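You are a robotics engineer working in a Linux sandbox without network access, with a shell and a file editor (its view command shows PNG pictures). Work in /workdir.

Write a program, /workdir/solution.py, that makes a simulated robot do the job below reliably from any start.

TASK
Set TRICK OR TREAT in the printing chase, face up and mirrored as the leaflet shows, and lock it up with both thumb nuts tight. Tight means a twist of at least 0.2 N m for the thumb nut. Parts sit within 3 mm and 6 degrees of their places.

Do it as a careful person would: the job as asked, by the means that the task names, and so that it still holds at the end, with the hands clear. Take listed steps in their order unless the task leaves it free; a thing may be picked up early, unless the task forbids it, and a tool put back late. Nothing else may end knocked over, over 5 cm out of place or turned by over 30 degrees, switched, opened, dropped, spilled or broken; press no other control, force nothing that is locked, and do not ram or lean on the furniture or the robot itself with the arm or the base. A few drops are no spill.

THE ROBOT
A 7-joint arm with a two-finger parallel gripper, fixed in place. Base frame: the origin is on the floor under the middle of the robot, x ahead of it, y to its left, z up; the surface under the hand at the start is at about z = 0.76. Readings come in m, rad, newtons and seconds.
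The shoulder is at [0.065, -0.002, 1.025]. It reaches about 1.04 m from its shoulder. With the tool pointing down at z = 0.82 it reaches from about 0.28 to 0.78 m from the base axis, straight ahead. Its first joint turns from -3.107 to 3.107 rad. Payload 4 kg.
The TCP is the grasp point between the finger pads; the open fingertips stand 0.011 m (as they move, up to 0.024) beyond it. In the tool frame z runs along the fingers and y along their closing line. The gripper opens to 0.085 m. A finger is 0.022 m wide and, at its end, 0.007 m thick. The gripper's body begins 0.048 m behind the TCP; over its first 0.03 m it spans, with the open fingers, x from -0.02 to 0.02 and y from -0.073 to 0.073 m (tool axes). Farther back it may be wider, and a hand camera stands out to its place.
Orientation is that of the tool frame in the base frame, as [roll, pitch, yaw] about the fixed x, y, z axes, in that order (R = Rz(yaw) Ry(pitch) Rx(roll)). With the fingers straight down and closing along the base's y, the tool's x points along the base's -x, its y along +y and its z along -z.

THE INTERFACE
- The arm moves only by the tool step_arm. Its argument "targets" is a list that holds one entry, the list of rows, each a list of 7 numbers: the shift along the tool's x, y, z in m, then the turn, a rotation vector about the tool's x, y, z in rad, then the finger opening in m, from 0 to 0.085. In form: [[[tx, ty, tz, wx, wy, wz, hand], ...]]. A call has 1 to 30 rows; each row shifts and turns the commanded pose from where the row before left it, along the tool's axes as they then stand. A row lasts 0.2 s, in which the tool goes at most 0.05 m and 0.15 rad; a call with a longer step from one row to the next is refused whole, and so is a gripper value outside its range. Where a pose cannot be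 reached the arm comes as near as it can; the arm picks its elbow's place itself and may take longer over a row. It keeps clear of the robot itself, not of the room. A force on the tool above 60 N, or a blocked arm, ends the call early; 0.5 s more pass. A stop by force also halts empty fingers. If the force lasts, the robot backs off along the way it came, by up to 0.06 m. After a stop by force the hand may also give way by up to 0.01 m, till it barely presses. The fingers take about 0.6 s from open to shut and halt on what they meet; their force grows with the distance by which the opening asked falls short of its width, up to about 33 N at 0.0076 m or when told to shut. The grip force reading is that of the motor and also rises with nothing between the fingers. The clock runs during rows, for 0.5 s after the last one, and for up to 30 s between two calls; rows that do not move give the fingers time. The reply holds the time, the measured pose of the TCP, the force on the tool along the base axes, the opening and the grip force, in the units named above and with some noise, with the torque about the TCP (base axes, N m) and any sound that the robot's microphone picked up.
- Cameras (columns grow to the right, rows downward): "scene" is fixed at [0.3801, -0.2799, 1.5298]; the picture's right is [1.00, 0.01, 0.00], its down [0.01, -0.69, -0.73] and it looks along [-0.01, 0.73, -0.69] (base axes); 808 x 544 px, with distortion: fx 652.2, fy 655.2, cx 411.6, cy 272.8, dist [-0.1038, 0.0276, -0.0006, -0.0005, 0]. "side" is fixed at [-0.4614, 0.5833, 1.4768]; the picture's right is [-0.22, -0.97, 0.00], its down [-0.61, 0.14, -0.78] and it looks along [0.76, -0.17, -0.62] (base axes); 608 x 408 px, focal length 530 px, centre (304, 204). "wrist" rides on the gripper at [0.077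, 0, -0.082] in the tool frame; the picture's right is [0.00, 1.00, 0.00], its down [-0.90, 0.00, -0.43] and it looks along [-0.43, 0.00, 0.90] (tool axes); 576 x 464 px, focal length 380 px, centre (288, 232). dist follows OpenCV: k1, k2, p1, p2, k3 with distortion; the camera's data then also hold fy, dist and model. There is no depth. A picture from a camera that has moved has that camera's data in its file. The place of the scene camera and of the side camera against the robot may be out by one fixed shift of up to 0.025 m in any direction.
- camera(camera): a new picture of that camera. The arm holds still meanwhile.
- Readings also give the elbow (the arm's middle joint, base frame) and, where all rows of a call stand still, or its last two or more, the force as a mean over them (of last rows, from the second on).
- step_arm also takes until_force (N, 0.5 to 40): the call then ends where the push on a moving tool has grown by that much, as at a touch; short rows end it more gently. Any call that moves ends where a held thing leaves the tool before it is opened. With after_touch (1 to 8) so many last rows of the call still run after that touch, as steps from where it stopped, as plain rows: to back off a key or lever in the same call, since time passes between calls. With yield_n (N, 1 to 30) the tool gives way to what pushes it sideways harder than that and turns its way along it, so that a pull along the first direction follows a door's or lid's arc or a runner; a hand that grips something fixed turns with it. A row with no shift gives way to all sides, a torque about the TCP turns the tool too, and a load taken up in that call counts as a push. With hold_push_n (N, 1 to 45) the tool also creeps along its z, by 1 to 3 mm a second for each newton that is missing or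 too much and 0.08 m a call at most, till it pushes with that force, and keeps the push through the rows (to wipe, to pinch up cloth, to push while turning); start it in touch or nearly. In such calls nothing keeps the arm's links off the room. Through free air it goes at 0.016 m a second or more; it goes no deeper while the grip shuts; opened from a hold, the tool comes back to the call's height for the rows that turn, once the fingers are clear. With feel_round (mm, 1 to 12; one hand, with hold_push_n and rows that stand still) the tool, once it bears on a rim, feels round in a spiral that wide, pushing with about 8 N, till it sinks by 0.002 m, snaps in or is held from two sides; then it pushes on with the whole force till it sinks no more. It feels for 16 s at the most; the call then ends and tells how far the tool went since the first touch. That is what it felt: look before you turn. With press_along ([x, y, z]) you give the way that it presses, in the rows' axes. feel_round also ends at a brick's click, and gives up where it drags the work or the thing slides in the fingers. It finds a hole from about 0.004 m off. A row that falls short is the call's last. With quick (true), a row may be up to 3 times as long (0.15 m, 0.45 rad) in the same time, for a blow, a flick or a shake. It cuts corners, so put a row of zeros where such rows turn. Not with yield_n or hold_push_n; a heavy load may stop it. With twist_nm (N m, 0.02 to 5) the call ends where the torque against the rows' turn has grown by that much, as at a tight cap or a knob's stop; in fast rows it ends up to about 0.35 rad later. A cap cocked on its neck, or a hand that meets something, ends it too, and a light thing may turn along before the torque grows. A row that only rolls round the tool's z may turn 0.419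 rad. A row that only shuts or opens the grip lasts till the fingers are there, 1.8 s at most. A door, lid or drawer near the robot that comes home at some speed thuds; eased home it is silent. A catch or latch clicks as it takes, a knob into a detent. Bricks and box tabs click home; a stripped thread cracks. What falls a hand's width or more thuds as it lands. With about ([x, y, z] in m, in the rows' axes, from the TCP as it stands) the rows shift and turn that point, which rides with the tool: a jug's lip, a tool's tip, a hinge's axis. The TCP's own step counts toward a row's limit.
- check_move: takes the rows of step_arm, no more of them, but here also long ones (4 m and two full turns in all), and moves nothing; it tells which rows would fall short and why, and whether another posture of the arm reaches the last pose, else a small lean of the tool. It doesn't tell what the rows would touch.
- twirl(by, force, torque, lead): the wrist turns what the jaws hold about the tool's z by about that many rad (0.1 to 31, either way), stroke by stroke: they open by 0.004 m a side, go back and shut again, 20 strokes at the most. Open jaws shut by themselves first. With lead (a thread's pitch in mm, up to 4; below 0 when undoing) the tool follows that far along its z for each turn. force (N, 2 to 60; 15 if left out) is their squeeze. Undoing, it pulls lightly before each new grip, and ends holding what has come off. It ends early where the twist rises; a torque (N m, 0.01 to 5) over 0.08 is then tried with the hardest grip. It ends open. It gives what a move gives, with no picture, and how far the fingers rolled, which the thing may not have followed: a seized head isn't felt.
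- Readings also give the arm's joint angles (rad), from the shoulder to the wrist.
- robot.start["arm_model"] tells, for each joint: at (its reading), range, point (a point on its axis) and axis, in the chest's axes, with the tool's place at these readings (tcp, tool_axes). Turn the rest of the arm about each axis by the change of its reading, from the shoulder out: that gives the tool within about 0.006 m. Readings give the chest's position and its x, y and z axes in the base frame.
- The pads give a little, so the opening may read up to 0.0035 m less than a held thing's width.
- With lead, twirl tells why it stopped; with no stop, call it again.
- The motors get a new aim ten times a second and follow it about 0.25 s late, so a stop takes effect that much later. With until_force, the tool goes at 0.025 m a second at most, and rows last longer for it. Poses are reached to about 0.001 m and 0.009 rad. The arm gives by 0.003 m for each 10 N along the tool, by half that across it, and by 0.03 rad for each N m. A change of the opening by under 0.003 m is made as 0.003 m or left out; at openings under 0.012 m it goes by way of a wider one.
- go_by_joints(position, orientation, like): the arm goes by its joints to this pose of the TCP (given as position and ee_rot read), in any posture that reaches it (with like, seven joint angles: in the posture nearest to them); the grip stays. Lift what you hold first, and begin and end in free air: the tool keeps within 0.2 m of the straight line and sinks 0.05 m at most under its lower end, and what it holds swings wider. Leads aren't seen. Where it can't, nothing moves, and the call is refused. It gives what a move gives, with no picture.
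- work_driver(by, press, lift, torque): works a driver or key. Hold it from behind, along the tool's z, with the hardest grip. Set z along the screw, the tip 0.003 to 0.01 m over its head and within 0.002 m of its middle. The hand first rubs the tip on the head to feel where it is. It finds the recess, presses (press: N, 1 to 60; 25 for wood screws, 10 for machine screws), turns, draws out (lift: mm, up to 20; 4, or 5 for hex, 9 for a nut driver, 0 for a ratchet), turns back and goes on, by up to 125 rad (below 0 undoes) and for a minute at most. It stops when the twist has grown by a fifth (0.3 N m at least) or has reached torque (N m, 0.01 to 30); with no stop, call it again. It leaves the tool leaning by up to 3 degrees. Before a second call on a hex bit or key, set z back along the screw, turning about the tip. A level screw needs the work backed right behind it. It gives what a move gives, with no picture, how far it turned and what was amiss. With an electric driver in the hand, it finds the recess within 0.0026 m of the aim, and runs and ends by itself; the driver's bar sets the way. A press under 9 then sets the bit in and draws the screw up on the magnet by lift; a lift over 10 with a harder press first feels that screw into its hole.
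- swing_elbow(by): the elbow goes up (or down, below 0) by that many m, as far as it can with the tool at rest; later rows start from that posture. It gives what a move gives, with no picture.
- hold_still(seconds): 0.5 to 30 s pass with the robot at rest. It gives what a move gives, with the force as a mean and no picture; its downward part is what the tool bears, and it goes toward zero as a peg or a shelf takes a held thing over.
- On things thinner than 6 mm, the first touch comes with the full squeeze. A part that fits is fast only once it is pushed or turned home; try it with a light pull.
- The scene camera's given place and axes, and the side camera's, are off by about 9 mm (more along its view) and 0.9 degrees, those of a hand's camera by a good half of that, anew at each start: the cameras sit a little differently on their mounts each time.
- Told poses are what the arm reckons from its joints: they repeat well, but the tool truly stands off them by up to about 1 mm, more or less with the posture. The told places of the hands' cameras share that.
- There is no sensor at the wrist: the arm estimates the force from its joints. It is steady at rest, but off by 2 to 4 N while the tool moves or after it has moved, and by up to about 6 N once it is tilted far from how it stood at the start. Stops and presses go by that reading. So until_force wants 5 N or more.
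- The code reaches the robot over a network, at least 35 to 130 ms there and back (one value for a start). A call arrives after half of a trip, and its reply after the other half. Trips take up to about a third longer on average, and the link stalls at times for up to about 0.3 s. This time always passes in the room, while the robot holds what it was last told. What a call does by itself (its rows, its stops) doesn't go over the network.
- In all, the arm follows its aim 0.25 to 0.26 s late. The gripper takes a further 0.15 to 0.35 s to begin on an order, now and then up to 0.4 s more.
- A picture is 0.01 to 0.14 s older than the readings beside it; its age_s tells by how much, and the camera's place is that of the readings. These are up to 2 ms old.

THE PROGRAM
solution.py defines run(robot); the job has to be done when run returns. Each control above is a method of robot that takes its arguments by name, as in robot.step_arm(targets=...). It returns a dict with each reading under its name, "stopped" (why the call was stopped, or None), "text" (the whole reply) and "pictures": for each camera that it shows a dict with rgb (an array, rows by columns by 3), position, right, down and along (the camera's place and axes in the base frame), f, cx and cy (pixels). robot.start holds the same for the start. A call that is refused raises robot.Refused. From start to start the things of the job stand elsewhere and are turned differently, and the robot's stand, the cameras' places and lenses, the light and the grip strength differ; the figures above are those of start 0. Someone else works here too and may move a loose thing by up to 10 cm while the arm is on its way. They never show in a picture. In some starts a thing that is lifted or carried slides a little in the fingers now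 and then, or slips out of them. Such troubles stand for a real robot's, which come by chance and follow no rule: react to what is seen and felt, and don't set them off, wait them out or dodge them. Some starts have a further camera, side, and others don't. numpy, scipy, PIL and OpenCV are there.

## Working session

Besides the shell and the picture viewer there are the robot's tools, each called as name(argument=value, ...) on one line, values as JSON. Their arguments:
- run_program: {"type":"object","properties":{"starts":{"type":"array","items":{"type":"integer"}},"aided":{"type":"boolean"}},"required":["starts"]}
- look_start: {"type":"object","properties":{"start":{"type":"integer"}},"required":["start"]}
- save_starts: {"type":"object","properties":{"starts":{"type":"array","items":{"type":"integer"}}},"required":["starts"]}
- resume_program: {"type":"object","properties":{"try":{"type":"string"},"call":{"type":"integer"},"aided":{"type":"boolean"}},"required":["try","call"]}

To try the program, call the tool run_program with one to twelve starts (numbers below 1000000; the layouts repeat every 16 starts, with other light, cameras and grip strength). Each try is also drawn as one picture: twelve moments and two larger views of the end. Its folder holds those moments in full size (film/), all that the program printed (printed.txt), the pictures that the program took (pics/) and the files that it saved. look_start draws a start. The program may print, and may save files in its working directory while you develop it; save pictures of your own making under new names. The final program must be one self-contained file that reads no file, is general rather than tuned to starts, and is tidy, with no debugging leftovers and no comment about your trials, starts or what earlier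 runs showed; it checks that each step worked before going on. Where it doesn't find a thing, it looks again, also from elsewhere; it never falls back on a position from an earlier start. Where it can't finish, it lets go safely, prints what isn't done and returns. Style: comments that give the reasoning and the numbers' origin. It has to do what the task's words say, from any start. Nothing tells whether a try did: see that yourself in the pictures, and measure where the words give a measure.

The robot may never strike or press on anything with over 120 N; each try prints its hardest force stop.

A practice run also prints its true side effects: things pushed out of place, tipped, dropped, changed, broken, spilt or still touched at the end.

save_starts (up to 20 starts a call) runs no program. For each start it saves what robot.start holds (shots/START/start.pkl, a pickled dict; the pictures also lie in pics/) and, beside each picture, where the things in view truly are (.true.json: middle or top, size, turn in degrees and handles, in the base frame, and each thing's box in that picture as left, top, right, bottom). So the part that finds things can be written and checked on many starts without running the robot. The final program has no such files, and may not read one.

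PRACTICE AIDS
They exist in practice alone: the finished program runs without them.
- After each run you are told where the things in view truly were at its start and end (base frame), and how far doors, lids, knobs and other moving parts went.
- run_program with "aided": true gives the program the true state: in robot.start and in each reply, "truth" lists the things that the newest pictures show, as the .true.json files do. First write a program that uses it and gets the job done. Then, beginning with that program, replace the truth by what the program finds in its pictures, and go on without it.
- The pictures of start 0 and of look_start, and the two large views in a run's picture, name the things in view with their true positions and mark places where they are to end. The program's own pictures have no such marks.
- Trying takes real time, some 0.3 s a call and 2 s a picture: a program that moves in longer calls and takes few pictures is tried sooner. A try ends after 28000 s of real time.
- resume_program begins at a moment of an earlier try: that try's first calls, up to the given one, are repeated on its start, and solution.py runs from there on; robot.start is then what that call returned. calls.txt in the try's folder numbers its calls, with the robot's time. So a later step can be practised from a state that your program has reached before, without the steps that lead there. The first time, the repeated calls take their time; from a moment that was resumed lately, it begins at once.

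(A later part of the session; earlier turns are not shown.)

run_program(starts=[62,8,17,23], aided=true)

```text
start 62: the program ran to its end; ended at 6900 s after 3165 calls; force stops 0; side effects: none; picture: runs/031_start62/film.png
truly, at the start (base frame, m): spacing bar middle [0.628, 0.204, 0.772], turned 17.0 degrees; spacing bar middle [0.425, 0.301, 0.773], turned -40.0 degrees; wood letter block middle [0.37, 0.366, 0.778], turned 66.0 degrees; wood letter block middle [0.12, 0.75, 0.778], turned -77.0 degrees; wood letter block middle [0.404, 0.658, 0.775], turned -49.0 degrees; wood letter block middle [0.533, 0.375, 0.778], turned 10.0 degrees; wood letter block middle [0.224, 0.844, 0.774], turned -154.0 degrees; pumpkin block middle [0.621, 0.357, 0.778], turned -70.0 degrees; wood letter block middle [0.171, 0.665, 0.778], turned -96.0 degrees; wood letter block middle [0.686, 0.349, 0.778], turned -20.0 degrees; bat block middle [0.246, 0.539, 0.778], turned 156.0 degrees; wood letter block middle [0.286, 0.735, 0.778], turned -5.0 degrees; wood letter block middle [0.562, 0.512, 0.773], turned -146.0 degrees; wood letter block middle [0.713, 0.268, 0.772], turned 75.0 degrees; wood letter block middle [0.109, 0.648, 0.778], turned 67.0 degrees; wood letter block middle [0.438, 0.405, 0.778], turned 151.0 degrees
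truly, at the end (base frame, m): spacing bar middle [0.358, 0.493, 0.78], turned -45.0 degrees; spacing bar middle [0.392, 0.526, 0.78], turned 135.0 degrees; wood letter block middle [0.381, 0.569, 0.788], turned -45.0 degrees; wood letter block middle [0.396, 0.554, 0.788], turned -45.0 degrees; wood letter block middle [0.408, 0.542, 0.788], turned 135.0 degrees; wood letter block middle [0.498, 0.352, 0.781], turned -20.0 degrees; wood letter block middle [0.237, 0.842, 0.77], turned 22.0 degrees; pumpkin block middle [0.348, 0.536, 0.788], turned -45.0 degrees; wood letter block middle [0.421, 0.529, 0.788], turned -45.0 degrees; wood letter block middle [0.381, 0.503, 0.788], turned 135.0 degrees; bat block middle [0.399, 0.484, 0.788], turned -45.0 degrees; wood letter block middle [0.314, 0.504, 0.788], turned -45.0 degrees; wood letter block middle [0.49, 0.357, 0.808], turned 120.0 degrees; wood letter block middle [0.713, 0.268, 0.772], turned 75.0 degrees; wood letter block middle [0.365, 0.519, 0.788], turned -45.0 degrees; wood letter block middle [0.436, 0.515, 0.788], turned -45.0 degrees
Trying again: the part slipped out of the fingers.
Trying again: the K isn't lying as it was.
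Trying again: the part slipped out of the fingers.
Trying again: the C isn't lying as it was.
Trying again: the C isn't lying as it was.
Trying again: there is no room to take the C.
Trying again: the C isn't lying as it was.
Trying again: the fingers shut to 20 mm, not 30.
Trying again: there is no room to take the C.
Trying again: the fingers shut to 24 mm, not 19.
Trying again: the fingers shut to 14 mm, not 23.
Trying again: there is no room to take the C.
Trying again: the fingers shut to 14 mm, not 23.
Trying again: the part slipped out of the fingers.
Trying again: the A isn't lying as it was.
Trying again: there is no room to take the I.
Trying again: the part slipped out of the fingers.
Trying again: the part slipped out of the fingers.
Trying again: the fingers met something on their way to the T.
Trying again: the fingers met something on their way to the T.
Trying again: there is no room to take the T.
Trying again: the R isn't lying as it was.
Trying again: the part slipped out of the fingers.
Trying again: the fingers shut to 20 mm, not 30.
Trying again: the part slipped out of the fingers.
Trying again: the part slipped out of the fingers.
Trying again: the part slipped out of the fingers.
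Trying again: there is no room to take the bat.
Trying again: the part slipped out of the fingers.
Trying again: the A isn't lying as it was.
Trying again: the A isn't lying as it was.
Trying again: there is no room to take the A.
Trying again: there is no room to take the A.
Trying again: the A isn't lying as it was.
Trying again: there is no room to take the A.
Trying again: the A isn't lying as it was.
Trying again: the fingers shut to 14 mm, not 23.
Trying again: there is no room to take the A.
Trying again: the fingers met something on their way to the A.
Trying again: the fingers met something on their way to the A.
Trying again: there is no room to take the A.
Trying again: the A isn't lying as it was.
Trying again: there is no room to take the A.
Trying again: the A isn't lying as it was.
Trying again: the fingers shut to 12 mm, not 22.
Not finished: there is no room to take the A. Still to do: A, E, R, T, lock, nut, nut.

start 8: the program ran to its end; ended at 3554 s after 1816 calls; force stops 0; side effects: none; picture: runs/031_start8/film.png
truly, at the start (base frame, m): spacing bar middle [0.58, -0.15, 0.773], turned -90.0 degrees; spacing bar middle [0.656, -0.197, 0.773], turned -151.0 degrees; wood letter block middle [0.703, 0.322, 0.775], turned -126.0 degrees; wood letter block middle [0.52, 0.318, 0.778], turned 3.0 degrees; wood letter block middle [0.703, 0.451, 0.772], turned 20.0 degrees; wood letter block middle [0.577, -0.058, 0.778], turned 67.0 degrees; wood letter block middle [0.702, 0.143, 0.775], turned -94.0 degrees; pumpkin block middle [0.684, -0.129, 0.778], turned -82.0 degrees; wood letter block middle [0.571, 0.328, 0.778], turned 74.0 degrees; wood letter block middle [0.562, -0.238, 0.778], turned -143.0 degrees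; bat block middle [0.697, 0.065, 0.776], turned -100.0 degrees; wood letter block middle [0.622, 0.379, 0.778], turned -42.0 degrees; wood letter block middle [0.474, 0.307, 0.778], turned 118.0 degrees; wood letter block middle [0.462, -0.151, 0.778], turned -160.0 degrees; wood letter block middle [0.609, 0.541, 0.772], turned -35.0 degrees; wood letter block middle [0.544, -0.116, 0.778], turned -26.0 degrees
truly, at the end (base frame, m): spacing bar middle [0.599, 0.145, 0.78], turned 90.0 degrees; spacing bar middle [0.552, 0.145, 0.78], turned 90.0 degrees; wood letter block middle [0.622, 0.183, 0.788], turned -90.0 degrees; wood letter block middle [0.622, 0.161, 0.788], turned -90.0 degrees; wood letter block middle [0.622, 0.145, 0.788], turned 90.0 degrees; wood letter block middle [0.622, 0.127, 0.788], turned -90.0 degrees; wood letter block middle [0.528, 0.185, 0.788], turned -90.0 degrees; pumpkin block middle [0.575, 0.182, 0.788], turned -90.0 degrees; wood letter block middle [0.528, 0.127, 0.788], turned -90.0 degrees; wood letter block middle [0.575, 0.136, 0.788], turned -90.0 degrees; bat block middle [0.575, 0.11, 0.788], turned -90.0 degrees; wood letter block middle [0.622, 0.106, 0.788], turned -90.0 degrees; wood letter block middle [0.528, 0.164, 0.788], turned -90.0 degrees; wood letter block middle [0.528, 0.146, 0.788], turned -90.0 degrees; wood letter block middle [0.576, 0.159, 0.788], turned -90.0 degrees; wood letter block middle [0.528, 0.106, 0.788], turned -90.0 degrees
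Trying again: the part slipped out of the fingers.
Trying again: the part slipped out of the fingers.
Trying again: the part slipped out of the fingers.
Trying again: there is no room to take the I.
Trying again: there is no room to take the I.
Trying again: the part slipped out of the fingers.
Trying again: the part slipped out of the fingers.
Trying again: the part slipped out of the fingers.
Trying again: the part slipped out of the fingers.
Trying again: the part slipped out of the fingers.
Trying again: there is no room to take the O.
Trying again: the part slipped out of the fingers.
Trying again: the part slipped out of the fingers.
Trying again: the part slipped out of the fingers.
Trying again: the part slipped out of the fingers.
Trying again: the part slipped out of the fingers.
Trying again: the part slipped out of the fingers.
Trying again: the part slipped out of the fingers.
Trying again: the part slipped out of the fingers.
Trying again: the part slipped out of the fingers.
blocks done

start 17: the program ran to its end; ended at 2718 s after 1403 calls; force stops 0; side effects: none; picture: runs/031_start17/film.png
truly, at the start (base frame, m): spacing bar middle [0.443, 0.328, 0.773], turned 27.0 degrees; spacing bar middle [0.523, 0.2, 0.773], turned 143.0 degrees; wood letter block middle [0.221, 0.551, 0.778], turned 58.0 degrees; wood letter block middle [0.325, 0.734, 0.776], turned -78.0 degrees; wood letter block middle [0.372, 0.351, 0.778], turned -117.0 degrees; wood letter block middle [0.524, 0.377, 0.778], turned 153.0 degrees; wood letter block middle [0.478, 0.436, 0.778], turned 95.0 degrees; pumpkin block middle [0.638, 0.37, 0.778], turned 98.0 degrees; wood letter block middle [0.158, 0.687, 0.778], turned 42.0 degrees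; wood letter block middle [0.297, 0.61, 0.778], turned -65.0 degrees; bat block middle [0.463, 0.589, 0.777], turned -22.0 degrees; wood letter block middle [0.266, 0.48, 0.778], turned 40.0 degrees; wood letter block middle [0.257, 0.716, 0.778], turned -19.0 degrees; wood letter block middle [0.717, 0.23, 0.772], turned -90.0 degrees; wood letter block middle [0.157, 0.821, 0.772], turned -56.0 degrees; wood letter block middle [0.393, 0.637, 0.778], turned -52.0 degrees
truly, at the end (base frame, m): spacing bar middle [0.359, 0.492, 0.78], turned -45.0 degrees; spacing bar middle [0.392, 0.525, 0.78], turned -45.0 degrees; wood letter block middle [0.381, 0.569, 0.788], turned -45.0 degrees; wood letter block middle [0.396, 0.554, 0.788], turned -45.0 degrees; wood letter block middle [0.408, 0.542, 0.788], turned -45.0 degrees; wood letter block middle [0.365, 0.519, 0.788], turned -45.0 degrees; wood letter block middle [0.313, 0.504, 0.788], turned -45.0 degrees; pumpkin block middle [0.348, 0.536, 0.788], turned -45.0 degrees; wood letter block middle [0.421, 0.53, 0.788], turned -45.0 degrees; wood letter block middle [0.381, 0.503, 0.788], turned 135.0 degrees; bat block middle [0.399, 0.485, 0.788], turned -45.0 degrees; wood letter block middle [0.436, 0.515, 0.788], turned -45.0 degrees; wood letter block middle [0.328, 0.49, 0.788], turned -45.0 degrees; wood letter block middle [0.341, 0.476, 0.788], turned -45.0 degrees; wood letter block middle [0.354, 0.463, 0.788], turned -45.0 degrees; wood letter block middle [0.369, 0.448, 0.788], turned -45.0 degrees
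Trying again: the part slipped out of the fingers.
Trying again: the part slipped out of the fingers.
Trying again: the part slipped out of the fingers.
Trying again: the part slipped out of the fingers.
Trying again: the part slipped out of the fingers.
Trying again: the part slipped out of the fingers.
Trying again: the part slipped out of the fingers.
Trying again: the part slipped out of the fingers.
Trying again: the part slipped out of the fingers.
Trying again: the part slipped out of the fingers.
Trying again: the part slipped out of the fingers.
Trying again: the part slipped out of the fingers.
Trying again: the part slipped out of the fingers.
Trying again: the part slipped out of the fingers.
Trying again: the part slipped out of the fingers.
Trying again: the part slipped out of the fingers.
Trying again: the part slipped out of the fingers.
blocks done

start 23: the program ran to its end; ended at 6266 s after 2871 calls; force stops 0; side effects: none; picture: runs/031_start23/film.png
truly, at the start (base frame, m): spacing bar middle [0.722, 0.2, 0.767], turned -45.0 degrees; spacing bar middle [0.521, 0.062, 0.773], turned 140.0 degrees; wood letter block middle [0.234, 0.443, 0.772], turned -68.0 degrees; wood letter block middle [0.26, 0.345, 0.778], turned -172.0 degrees; wood letter block middle [0.341, 0.529, 0.772], turned -93.0 degrees; wood letter block middle [0.694, -0.096, 0.778], turned -157.0 degrees; wood letter block middle [0.38, 0.272, 0.778], turned -145.0 degrees; pumpkin block middle [0.665, 0.256, 0.775], turned -2.0 degrees; wood letter block middle [0.434, 0.464, 0.778], turned -169.0 degrees; wood letter block middle [0.767, -0.074, 0.778], turned 143.0 degrees; bat block middle [0.458, 0.116, 0.777], turned -59.0 degrees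; wood letter block middle [0.348, 0.342, 0.778], turned 161.0 degrees; wood letter block middle [0.412, 0.397, 0.778], turned 28.0 degrees; wood letter block middle [0.689, 0.067, 0.778], turned 136.0 degrees; wood letter block middle [0.402, 0.198, 0.778], turned 111.0 degrees; wood letter block middle [0.803, 0.125, 0.772], turned -135.0 degrees
truly, at the end (base frame, m): spacing bar middle [0.536, 0.174, 0.78], turned -45.0 degrees; spacing bar middle [0.569, 0.207, 0.78], turned -45.0 degrees; wood letter block middle [0.558, 0.251, 0.788], turned -45.0 degrees; wood letter block middle [0.573, 0.236, 0.788], turned -45.0 degrees; wood letter block middle [0.585, 0.224, 0.788], turned -45.0 degrees; wood letter block middle [0.542, 0.201, 0.788], turned -45.0 degrees; wood letter block middle [0.49, 0.186, 0.788], turned -45.0 degrees; pumpkin block middle [0.525, 0.217, 0.788], turned -45.0 degrees; wood letter block middle [0.492, 0.322, 0.781], turned 0.0 degrees; wood letter block middle [0.558, 0.185, 0.788], turned -45.0 degrees; bat block middle [0.577, 0.167, 0.788], turned -45.0 degrees; wood letter block middle [0.613, 0.197, 0.788], turned -45.0 degrees; wood letter block middle [0.505, 0.172, 0.788], turned -45.0 degrees; wood letter block middle [0.709, 0.079, 0.774], turned -121.0 degrees; wood letter block middle [0.598, 0.212, 0.788], turned -45.0 degrees; wood letter block middle [0.375, 0.313, 0.776], turned -32.0 degrees
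Trying again: the part slipped out of the fingers.
Trying again: the part slipped out of the fingers.
Trying again: the part slipped out of the fingers.
Trying again: the part slipped out of the fingers.
Trying again: the part slipped out of the fingers.
Trying again: the part slipped out of the fingers.
Trying again: the part slipped out of the fingers.
Trying again: the fingers shut to 20 mm, not 30.
Trying again: the pumpkin isn't lying as it was.
Trying again: there is no room to take the pumpkin.
Trying again: the part slipped out of the fingers.
Trying again: the part slipped out of the fingers.
Trying again: the part slipped out of the fingers.
Trying again: the part slipped out of the fingers.
Trying again: the part slipped out of the fingers.
Trying again: the A isn't lying as it was.
Trying again: the A isn't lying as it was.
Trying again: there is no room to take the A.
Trying again: the part slipped out of the fingers.
Trying again: the fingers shut to 13 mm, not 23.
Trying again: the E isn't lying as it was.
Trying again: there is no room to take the E.
Trying again: the E isn't lying as it was.
Trying again: the fingers shut to 13 mm, not 23.
Trying again: there is no room to take the E.
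Trying again: the E isn't lying as it was.
Trying again: there is no room to take the E.
Trying again: the E isn't lying as it was.
Trying again: the E isn't lying as it was.
Trying again: there is no room to take the E.
Trying again: the fingers shut to 13 mm, not 23.
Trying again: the E isn't lying as it was.
Trying again: there is no room to take the E.
Not finished: the E isn't lying as it was. Still to do: E, R, T, lock, nut, nut.
```

```bash
cd /workdir && grep -E "^(INJECT|pick|close|face|FAILED|DRAG|stock)" runs/031_start23/log.txt | sed -E 's/array|np.float64//g; s/ +/ /g; s/^(stock: missing \[[^]]*\]).*(\([^(]*\))\]$/\1 .. \2/; s/ t=[0-9]+//; s/\[-?[0-9. -]*\]$//' | grep -v "slipped" | awk '/INJECT tip A/{f=1} f' | cut -c1-105 | head -90
```

```text
INJECT tip A
close: [] 4 #1689
stock: missing [] .. ('A', 0.71, 90)
face: A 3 90 -> 90 0.7 turned 1 #1720
pick A lean 90 last False tilt 0 #1734 seen A 0.64 
close: [('A', 0.72, 90, ([-160., 51., 4.]))] 4 #1760
face: A 4 90 -> 90 0.7 turned 1 #1776
pick A lean 90 last False tilt 49 #1781 seen A 0.52 
FAILED the A isn't lying as it was #1781
close: [] 4 #1797
stock: missing [] .. ('A', 0.63, 78)
face: A 3 78 -> 75 0.45 turned 177 #1823
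pick A lean 75 last False tilt 21 #1838 seen A 0.28 
FAILED the A isn't lying as it was #1838
close: [] 4 #1859
stock: missing [] .. ('A', 0.76, 90)
DRAG A (([24., -0., 0.]), (0.00016205964238021514))
FAILED there is no room to take the A #1887
close: [('A', 0.7, 90, ([-141., 52., 4.]))] 4 #1902
face: A 4 90 -> 90 0.67 turned 1 #1918
pick A lean 90 last False tilt 42 #1930 seen A 0.78 
close: [('A', 0.74, 0, ([-161., 51., -0.]))] 4 #1963
pick A lean 0 last True tilt 1 #1967 seen A 0.79 
pick E lean 0 last True tilt 0 #1991 seen E 0.8 
INJECT tip E
close: [] 4 #2018
stock: missing [] .. ('E', 0.68, 97)
pick E lean 97 last False tilt 10 #2050 seen E 0.59 
FAILED the fingers shut to 13 mm, not 23 #2054
close: [] 4 #2068
stock: missing [] .. ('E', 0.79, 90)
face: E 3 90 -> 90 0.62 turned 1 #2099
pick E lean 90 last False tilt 48 #2109 seen E 0.48 
FAILED the E isn't lying as it was #2109
close: [] 4 #2125
stock: missing [] .. ('E', 0.64, 90)
DRAG E (([-20.78, -12. , -0.09]), (26.565051177852453))
FAILED there is no room to take the E #2159
close: [] 4 #2173
stock: missing [] .. ('E', 0.79, 90)
face: E 3 90 -> 90 0.61 turned 180 #2210
pick E lean 90 last False tilt 48 #2221 seen E 0.49 
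FAILED the E isn't lying as it was #2221
close: [] 4 #2237
stock: missing [] .. ('E', 0.65, 94)
pick E lean 94 last False tilt 16 #2267 seen E 0.61 
FAILED the fingers shut to 13 mm, not 23 #2271
close: [] 4 #2285
stock: missing [] .. ('E', 0.77, 90)
DRAG E (([-24. , 0.01, -0.15]), (0.00016205964238021514))
FAILED there is no room to take the E #2323
close: [('E', 0.72, 90, ([259., 32., -2.]))] 4 #2337
face: E 3 90 -> 90 0.58 turned 180 #2350
pick E lean 90 last False tilt 48 #2366 seen E 0.49 
FAILED the E isn't lying as it was #2366
close: [] 4 #2382
stock: missing [] .. ('E', 0.63, 97)
DRAG E (([-20.79, -11.99, -0.09]), (26.56505117785194))
FAILED there is no room to take the E #2432
close: [] 4 #2448
stock: missing [] .. ('E', 0.8, 90)
face: E 3 90 -> 90 0.6 turned 0 #2483
pick E lean 90 last False tilt 48 #2493 seen E 0.45 
FAILED the E isn't lying as it was #2493
close: [] 4 #2509
stock: missing [] .. ('E', 0.61, 180)
face: E 3 180 -> 180 0.5 turned 178 #2546
pick E lean 180 last False tilt 36 #2562 seen E 0.27 
FAILED the E isn't lying as it was #2562
close: [] 4 #2578
stock: missing [] .. ('E', 0.65, 90)
face: E 3 90 -> 90 0.6 turned 1 #2614
DRAG E (([-24. , -0. , -0.15]), (0.00016205964238021514))
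FAILED there is no room to take the E #2629
close: [] 4 #2644
stock: missing [] .. ('E', 0.69, 103)
pick E lean 103 last False tilt 15 #2681 seen E 0.6 
FAILED the fingers shut to 13 mm, not 23 #2685
close: [] 4 #2699
stock: missing [] .. ('E', 0.82, 90)
face: E 3 90 -> 90 0.59 turned 180 #2728
pick E lean 90 last False tilt 48 #2739 seen E 0.45 
FAILED the E isn't lying as it was #2739
close: [] 4 #2754
stock: missing [] .. ('E', 0.64, 109)
DRAG E (([-20.79, -12. , -0.09]), (14.036243469510968))
FAILED there is no room to take the E #2805
close: [] 4 #2821
stock: missing [] .. ('E', 0.81, 90)
face: E 3 90 -> 90 0.59 turned 180 #2856
```

```bash
cd /workdir && cp -r src bak/src_031 && ls -la . src dev runs | head -100 && wc -l src/*.py && cat mk.sh
```

```text
.:
total 164
drwxr-xr-x 11 agent agent   4096 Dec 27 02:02 .
drwxr-xr-x 22 root  root    4096 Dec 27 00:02 ..
-rw-r--r--  1 agent agent     33 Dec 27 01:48 .gitignore
drwxr-xr-x  9 agent agent   4096 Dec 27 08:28 bak
drwxr-xr-x  2 agent agent   4096 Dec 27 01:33 data
drwxr-xr-x  2 agent agent   4096 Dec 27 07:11 dev
-rwxr-xr-x  1 agent agent    257 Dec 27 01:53 mk.sh
drwxr-xr-x  2 agent agent   4096 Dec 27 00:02 pics
drwxr-xr-x 57 agent agent   4096 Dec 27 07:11 runs
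drwxr-xr-x 33 agent agent   4096 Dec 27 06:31 shots
-rw-r--r--  1 agent agent 113866 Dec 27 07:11 solution.py
drwxr-xr-x  2 agent agent   4096 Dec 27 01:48 src
drwxr-xr-x  3 agent agent   4096 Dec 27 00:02 start0
drwxr-xr-x  2 agent agent   4096 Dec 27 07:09 view

dev:
total 9884
drwxr-xr-x  2 agent agent    4096 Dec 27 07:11 .
drwxr-xr-x 11 agent agent    4096 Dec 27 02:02 ..
-rw-r--r--  1 agent agent     886 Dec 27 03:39 at.py
-rw-r--r--  1 agent agent    1966 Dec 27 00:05 base0.py
-rw-r--r--  1 agent agent    2145 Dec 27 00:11 base1.py
-rw-r--r--  1 agent agent     368 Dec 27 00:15 chase_fit.npy
-rw-r--r--  1 agent agent     368 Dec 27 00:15 chase_fit11.npy
-rw-r--r--  1 agent agent     368 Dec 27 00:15 chase_fit14.npy
-rw-r--r--  1 agent agent     368 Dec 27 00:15 chase_fitb11.npy
-rw-r--r--  1 agent agent     368 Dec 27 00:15 chase_fitb14.npy
-rw-r--r--  1 agent agent     412 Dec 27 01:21 collect.py
-rw-r--r--  1 agent agent    1860 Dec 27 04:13 dbg.py
-rw-r--r--  1 agent agent     615 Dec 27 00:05 geo.py
-rw-r--r--  1 agent agent 9895194 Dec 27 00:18 glyphs.pkl
-rw-r--r--  1 agent agent     652 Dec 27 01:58 kept.py
-rw-r--r--  1 agent agent    2730 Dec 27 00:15 m_chase.py
-rw-r--r--  1 agent agent    2915 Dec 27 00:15 m_chase2.py
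-rw-r--r--  1 agent agent    2130 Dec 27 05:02 m_drop.py
-rw-r--r--  1 agent agent    1841 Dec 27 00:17 m_fing.py
-rw-r--r--  1 agent agent    2611 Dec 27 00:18 m_glyph.py
-rw-r--r--  1 agent agent     705 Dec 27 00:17 m_glyph0.py
-rw-r--r--  1 agent agent    3881 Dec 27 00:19 m_glyph2.py
-rw-r--r--  1 agent agent    3172 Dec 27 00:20 m_parts.py
-rw-r--r--  1 agent agent     793 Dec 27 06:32 m_res.py
-rw-r--r--  1 agent agent    1573 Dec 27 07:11 m_tip.py
-rw-r--r--  1 agent agent    1169 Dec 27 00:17 m_told.py
-rw-r--r--  1 agent agent     116 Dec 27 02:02 main1.py
-rw-r--r--  1 agent agent    1008 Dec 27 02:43 main2.py
-rw-r--r--  1 agent agent    3526 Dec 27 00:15 meas.py
-rw-r--r--  1 agent agent     555 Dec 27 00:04 mont.py
-rw-r--r--  1 agent agent    1621 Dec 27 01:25 off.py
-rw-r--r--  1 agent agent    6766 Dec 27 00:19 polys.pkl
-rw-r--r--  1 agent agent    1195 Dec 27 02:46 rep.py
-rw-r--r--  1 agent agent     291 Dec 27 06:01 same.py
-rw-r--r--  1 agent agent     529 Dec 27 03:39 slid.py
-rw-r--r--  1 agent agent     255 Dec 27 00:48 sub.py
-rw-r--r--  1 agent agent     498 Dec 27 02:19 t_ag.py
-rw-r--r--  1 agent agent     802 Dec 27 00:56 t_b2.py
-rw-r--r--  1 agent agent    2632 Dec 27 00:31 t_board.py
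-rw-r--r--  1 agent agent    1172 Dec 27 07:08 t_c2.py
-rw-r--r--  1 agent agent     828 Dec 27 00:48 t_cal.py
-rw-r--r--  1 agent agent    1474 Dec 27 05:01 t_close.py
-rw-r--r--  1 agent agent    1709 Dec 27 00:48 t_col.py
-rw-r--r--  1 agent agent    1301 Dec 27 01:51 t_dbg.py
-rw-r--r--  1 agent agent    1650 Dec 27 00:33 t_hand.py
-rw-r--r--  1 agent agent    1194 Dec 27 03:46 t_id.py
-rw-r--r--  1 agent agent    1066 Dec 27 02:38 t_knurl.py
-rw-r--r--  1 agent agent     883 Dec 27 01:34 t_nut.py
-rw-r--r--  1 agent agent    1441 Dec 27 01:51 t_plan.py
-rw-r--r--  1 agent agent     798 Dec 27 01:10 t_prof.py
-rw-r--r--  1 agent agent    1590 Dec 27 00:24 t_scene.py
-rw-r--r--  1 agent agent     625 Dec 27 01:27 t_show.py
-rw-r--r--  1 agent agent     698 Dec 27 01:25 t_st.py
-rw-r--r--  1 agent agent     543 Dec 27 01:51 t_ter.py
-rw-r--r--  1 agent agent    1061 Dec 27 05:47 t_way.py

runs:
total 228
drwxr-xr-x 57 agent agent 4096 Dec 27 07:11 .
drwxr-xr-x 11 agent agent 4096 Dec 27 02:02 ..
drwxr-xr-x  4 agent agent 4096 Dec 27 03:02 020_start17
drwxr-xr-x  4 agent agent 4096 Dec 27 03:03 020_start20
drwxr-xr-x  4 agent agent 4096 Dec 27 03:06 020_start22
drwxr-xr-x  4 agent agent 4096 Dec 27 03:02 020_start23
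drwxr-xr-x  4 agent agent 4096 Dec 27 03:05 020_start25
drwxr-xr-x  4 agent agent 4096 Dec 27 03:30 020_start27
drwxr-xr-x  4 agent agent 4096 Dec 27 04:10 021_start31
drwxr-xr-x  4 agent agent 4096 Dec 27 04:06 021_start34
drwxr-xr-x  4 agent agent 4096 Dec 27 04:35 022_start37
drwxr-xr-x  4 agent agent 4096 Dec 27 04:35 022_start40
drwxr-xr-x  4 agent agent 4096 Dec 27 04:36 022_start42
drwxr-xr-x  4 agent agent 4096 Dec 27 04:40 022_start44
drwxr-xr-x  4 agent agent 4096 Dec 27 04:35 022_start45
drwxr-xr-x  4 agent agent 4096 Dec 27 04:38 022_start46
drwxr-xr-x  4 agent agent 4096 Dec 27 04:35 022_start47
drwxr-xr-x  4 agent agent 4096 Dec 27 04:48 023_start0
drwxr-xr-x  4 agent agent 4096 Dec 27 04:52 023_start11
drwxr-xr-x  4 agent agent 4096 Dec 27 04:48 023_start16
drwxr-xr-x  4 agent agent 4096 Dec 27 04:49 023_start18
drwxr-xr-x  4 agent agent 4096 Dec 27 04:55 023_start2
drwxr-xr-x  4 agent agent 4096 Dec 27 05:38 024_start0
   107 src/a_head.py
   226 src/b_arm.py
   251 src/c_shapes.py
   358 src/d_vision.py
   140 src/e_bench.py
   234 src/f_parts.py
   247 src/g_plan.py
   619 src/h_job.py
  2182 total
#!/bin/sh
# usage: mk.sh [extra files]   (FINAL=1 strips the #DBG lines)
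if [ -n "$FINAL" ]; then cat src/*.py | grep -v '#DBG' > solution.py; else cat src/*.py dev/dbg.py "$@" > solution.py; fi
python3 -c "import ast;ast.parse(open('solution.py').read())"
```

```bash
cd /workdir && cat src/f_parts.py
```

```text
# ---------------------------------------------------------------------------------- the parts

class Part:
    """A thing in a pose, and how well the pictures bore that out."""

    def __init__(self, name, place, merit=1.0):
        self.name, self.shape, self.place, self.merit = name, SHAPES[name], place, merit

    @property
    def middle(self):
        return apply(self.place, self.shape.middle)

    @property
    def lean(self):
        return angle(self.place[:3, 2], Z)

    @property
    def doubt(self):
        """The merit under which a fit is doubtful. Bright steel takes on the colours round it."""
        return 0.38 if self.name == "lock" else 0.52

    def gap(self, points):
        return self.shape.gap(apply(inverse(self.place), points))

    @property
    def crust(self):
        return apply(self.place, crust(self.name))

    def beneath(self, points):
        """Whether any of some points is over this thing, if it is level."""
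        corners = self.shape.corners[:, :2]
        local = apply(inverse(self.place), points)[..., :2]
        return ((local > corners.min(0)) & (local < corners.max(0))).all(-1).any()

    def covers(self, spot):
        return self.gap(spot + span(0, 0.03, 0.005)[:, None] * Z).min() < 0.006


@functools.cache
def crust(name):
    """Points about a millimetre apart all over a thing, which for type includes its raised face."""
    shape = SHAPES[name]
    points = np.vstack([grid(*[span(a, b, 1 * MM) for a, b in zip(solid.min(0), solid.max(0))])
                        for solid in shape.solids])
    points = points[np.abs(shape.gap(points) + 0.45 * MM) < 0.55 * MM]
    return points * [1, 1, FACE / BODY if name in GLYPHS else 1]


UPRIGHT, TIPPED, ANYHOW = range(3)


@functools.cache
def rests(name, manner):
    """Rotations in which a part may lie: upright, tipped over, or anyhow (as on other things).

    The first two also come leaning a little, as on the board's edge.
    """
    if name == "nut" or manner == ANYHOW:
        ups = [turn(way * Z) @ turn(slope * X) @ Z for slope in span(0, np.pi, 15 * DEG)
               for way in np.linspace(0, 2 * np.pi, int(1.5 + 22 * np.sin(slope)), endpoint=False)]
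        if name == "nut":
            return np.array([swing_onto(Z, up) for up in ups])
        return np.array([turn(yaw * DEG * Z) @ swing_onto(up, Z)
                         for up in ups for yaw in range(0, 360, 15)])
    sides = [X, -X, Y, -Y, -Z] if manner == TIPPED else [Z]
    step, lean = (5, 5) if name in ("bar", "lock") else (12, 15)
    whole = 180 if name in TWO_WAY else 360
    leans = [np.eye(3)] + [turn(lean * DEG * turn(way * DEG * Z)[0]) for way in range(0, 360, 90)]
    return np.array([tilt @ turn(yaw * DEG * Z) @ swing_onto(side, Z)
                     for side in sides for tilt in leans for yaw in range(0, whole, step)])


def rivals(part, names):
    """Names and poses that would look much like a part's, its own among them."""
    if part.name in GLYPHS:
        flips = [np.eye(4)] + [pose(turn(np.pi * X), BODY * MM * Z)] * int(part.lean > 1)
        return [(name, part.place @ flip @ pose(turn(yaw * Z))) for name in GLYPHS if name in names
                for flip in flips for yaw in (0, np.pi)]
    along = {"bar": X, "lock": Y, "nut": Z}[part.name] * part.shape.radius
    return [(part.name, part.place @ pose(position=share * along))
            for share in span(-0.48, 0.48, 0.06)]


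def nearest_views(views, spot, count):
    """The views that show a spot largest and with most room round it."""
    ring = spot + np.c_[circle(0, 0, 0.025, 8), np.zeros(8)]
    shares = np.array([view.sees(ring).mean() for view in views])
    order = np.argsort([-share ** 2 / norm(view.eye - spot) for share, view in zip(shares, views)])
    return [views[k] for k in order[:count] if shares[k] > 0.4]


class Finder:
    """Finds parts on and round the board.

    A true fit has a merit of 0.6 to 0.9, and a fit to some other thing one of 0.5 at most.
    """

    def __init__(self, board, views):
        self.board = board
        spots = apply(board, grid(span(-0.35, 0.35, 0.01), span(-0.1, 0.1, 0.01), [BOARD_TOP]))
        self.wood = np.median(np.vstack([sample(v.rgb, v.project(spots))[v.sees(spots)]
                                         for v in views]), axis=0)

    def ground(self, points):
        """The height of the board or the table under points."""
        local = apply(inverse(self.board), points)
        return self.board[2, 3] + BOARD_TOP * (np.abs(local[..., :2]) < BOARD_HALF).all(-1)

    def chase(self, shape, stand, yaws, reach, views):
        """The pose of the chase's shape, with or without type, near one on the board, or None."""
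        offsets = span(-reach, reach, 0.004)
        for _, place in search(shape, turn(np.outer(yaws, DEG * Z)) @ stand[:3, :3],
                               apply(stand, grid(offsets, offsets, [0])), views, self.wood):
            place = fit(shape, place, views, reaches=(6, 5, 4, 3, 2, 1.5),
                        slack=(0.01, 0.01, 0.003, 0.003, 0.003, 0.1))
            if agreement(shape, place, views, self.wood)[0] > 0.52:
                return place
        return None

    def heaps(self, points, known):
        """Spots with many surface points over them that no known thing explains, densest first."""
        on_board = self.ground(points) > self.board[2, 3]
        height = points[:, 2] - self.board[2, 3]
        points = points[(height > 0.011) & (height < np.where(on_board, 0.075, 0.04))]
        for part in known:
            points = points[part.gap(points) > 0.004]
        flat, spots = cKDTree(points[:, :2]), []
        density = flat.query_ball_point(points[:, :2], 0.012, return_length=True)
        while density.max(initial=0) >= 15:
            spot = points[flat.query_ball_point(points[density.argmax(), :2], 0.014)].mean(0)
            spots.append(np.r_[spot[:2], self.ground(spot)])
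            density[flat.query_ball_point(spot[:2], 0.02) + [density.argmax()]] = 0
        return spots

    def measure(self, name, place, views, others, shown=None, **options):
        """Fit a part, from a pose that is nearly right. A share of its edges has to be shown."""
        shape, hiding = SHAPES[name], [(other.shape, other.place) for other in others]
        place = fit(shape, place, views, hiding, **options)
        edges, colours, seen = agreement(shape, place, views, self.wood, hiding)
        corners = apply(place, shape.corners)
        sunk = max([(self.ground(corners) - corners[:, 2]).max()]
                   + [-other.gap(corners).min() for other in others])
        return Part(name, place, (0.6 * edges + 0.4 * colours)
                    * min(1, seen / (shown or min(0.25, 0.1 * len(views))))
                    - np.clip(50 * (sunk - 0.0045), 0, 0.5))

    def likeliest(self, guesses, views, others, **options):
        # With its face out of sight a block has fewer edges to match, which flatters it.
        return max((self.measure(name, place, views, others, **options) for name, place in guesses),
                   key=lambda part: part.merit - 0.05 * (part.lean > 1), default=None)

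    def facing(self, part, views, others):
        """Try a block in each pose that fills the same space, with its face another way."""
        size, centre = np.ptp(part.shape.corners, axis=0), pose(position=part.shape.middle)
        fits = [self.measure(part.name, part.place @ centre @ pose(rotation) @ inverse(centre),
                             views, others, reaches=(6, 4, 3, 2, 1.5))
                for rotation in Rotation.create_group("O").as_matrix()
                if abs(abs(rotation) @ size - size).max() < 4 * MM]
        # Only one view shows the ink, so the view whose colours agree least tells most.
        best = max(fits, key=lambda fitted: fitted.merit + 0.4 * min(
            agreement(fitted.shape, fitted.place, [view], self.wood)[1] for view in views))
        return self.settle(best, views, others)

    def levels(self, spot, others):
        """Heights above the ground at which a thing near a spot might rest on others."""
        near = np.vstack([other.crust[::15] for other in others])
        tallest = near[norm((near - spot)[:, :2]) < 0.03, 2].max(initial=spot[2]) - spot[2]
        return span(0, tallest, 0.006) if tallest > 0.005 else ()

    def identify(self, spot, names, views, others, manner, wide):
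        """The likeliest part, of some names, for a thing near a spot on the ground."""
        views = nearest_views(views, spot + 0.015 * Z, 4)
        floors = [other.place[2, 3] - spot[2] for other in others
                  if other.shape is CHASE and other.beneath(spot)]
        levels = self.levels(spot, others) if manner == ANYHOW else floors or [0]
        guesses = []
        for name in sorted(set(names)) if views and len(levels) else ():
            shape = SHAPES[name]
            reach = (1.0 if name == "bar" else 0.7) * shape.radius + wide
            offsets = span(-reach, reach, 0.07 * shape.radius)
            spots = spot + grid(offsets, offsets, levels)
            # A tipped bar looks like an upright one, and a nut is always tried every way up.
            for kind in {UPRIGHT, manner} - ({TIPPED} if name in ("nut", "bar") else set()):
                rotations = rests(name, kind)
                for batch in np.array_split(rotations, 1 + len(rotations) // 1000):
                    guesses += [(score, name, place) for score, place
                                in search(shape, batch, spots, views[:3], self.wood)]
        guesses.sort(key=lambda guess: -guess[0])
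        part = self.likeliest([guess[1:] for guess in guesses[:6 + 6 * (manner == ANYHOW)]],
                              views, others, reaches=(6, 4, 3, 2, 1.5))
        if part and part.merit > 0.45:
            part = self.settle(self.likeliest(rivals(part, names), views, others), views, others)
        return part

    def settle(self, part, views, others):
        """A part nearly flat on even ground is quite flat; pictures can't tell so finely."""
        place, corners = part.place, apply(part.place, part.shape.corners)
        up = np.round(place[2, :3] * 0.55)
        if norm(up) != 1 or angle(place[2, :3], up) > (12 if part.name == "nut" else 4) * DEG:
            return part
        if np.ptp(self.ground(corners[corners[:, 2] < corners[:, 2].min() + 0.005])) > 0:
            return part
        level = swing_onto(place[:3, :3] @ up, self.board[:3, 2]) @ place[:3, :3]
        flat = self.measure(part.name, pose(level, part.middle - level @ part.shape.middle), views,
                            others, slack=(0.01, 0.01, 0.01, 1e-4, 1e-4, 0.3))
        return flat if flat.merit > part.merit - 0.1 else part

    def find(self, names, spots, views, known, wide=0.0, least=0.54):
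        """Find as many of the named parts as the pictures show near these spots.

        The clear cases go first, which leaves few names to try in every awkward pose.
        """
        names, found, doubtful = list(names), [], []

        def accept(part):
            if part.name in names and all(p.gap(part.middle) > 0.003 for p in known + found):
                names.remove(part.name)
                found.append(part)

        for manner in (UPRIGHT, TIPPED, ANYHOW):
            left = [spot for spot in spots
                    if not any(part.covers(spot) for part in found + doubtful)]
            for spot in left[:4] * (len(names) < 4) if manner == ANYHOW else spots:
                if names and not any(part.covers(spot) for part in found):
                    part = self.identify(spot, names, views, known + found, manner, wide)
                    if part and part.merit > (0.64, 0.78, 0.7)[manner]:
                        accept(part)
                    elif part and part.merit > least and manner != UPRIGHT:
                        doubtful.append(part)
        for part in sorted(doubtful, key=lambda part: -part.merit):
            accept(part)
        return found
```

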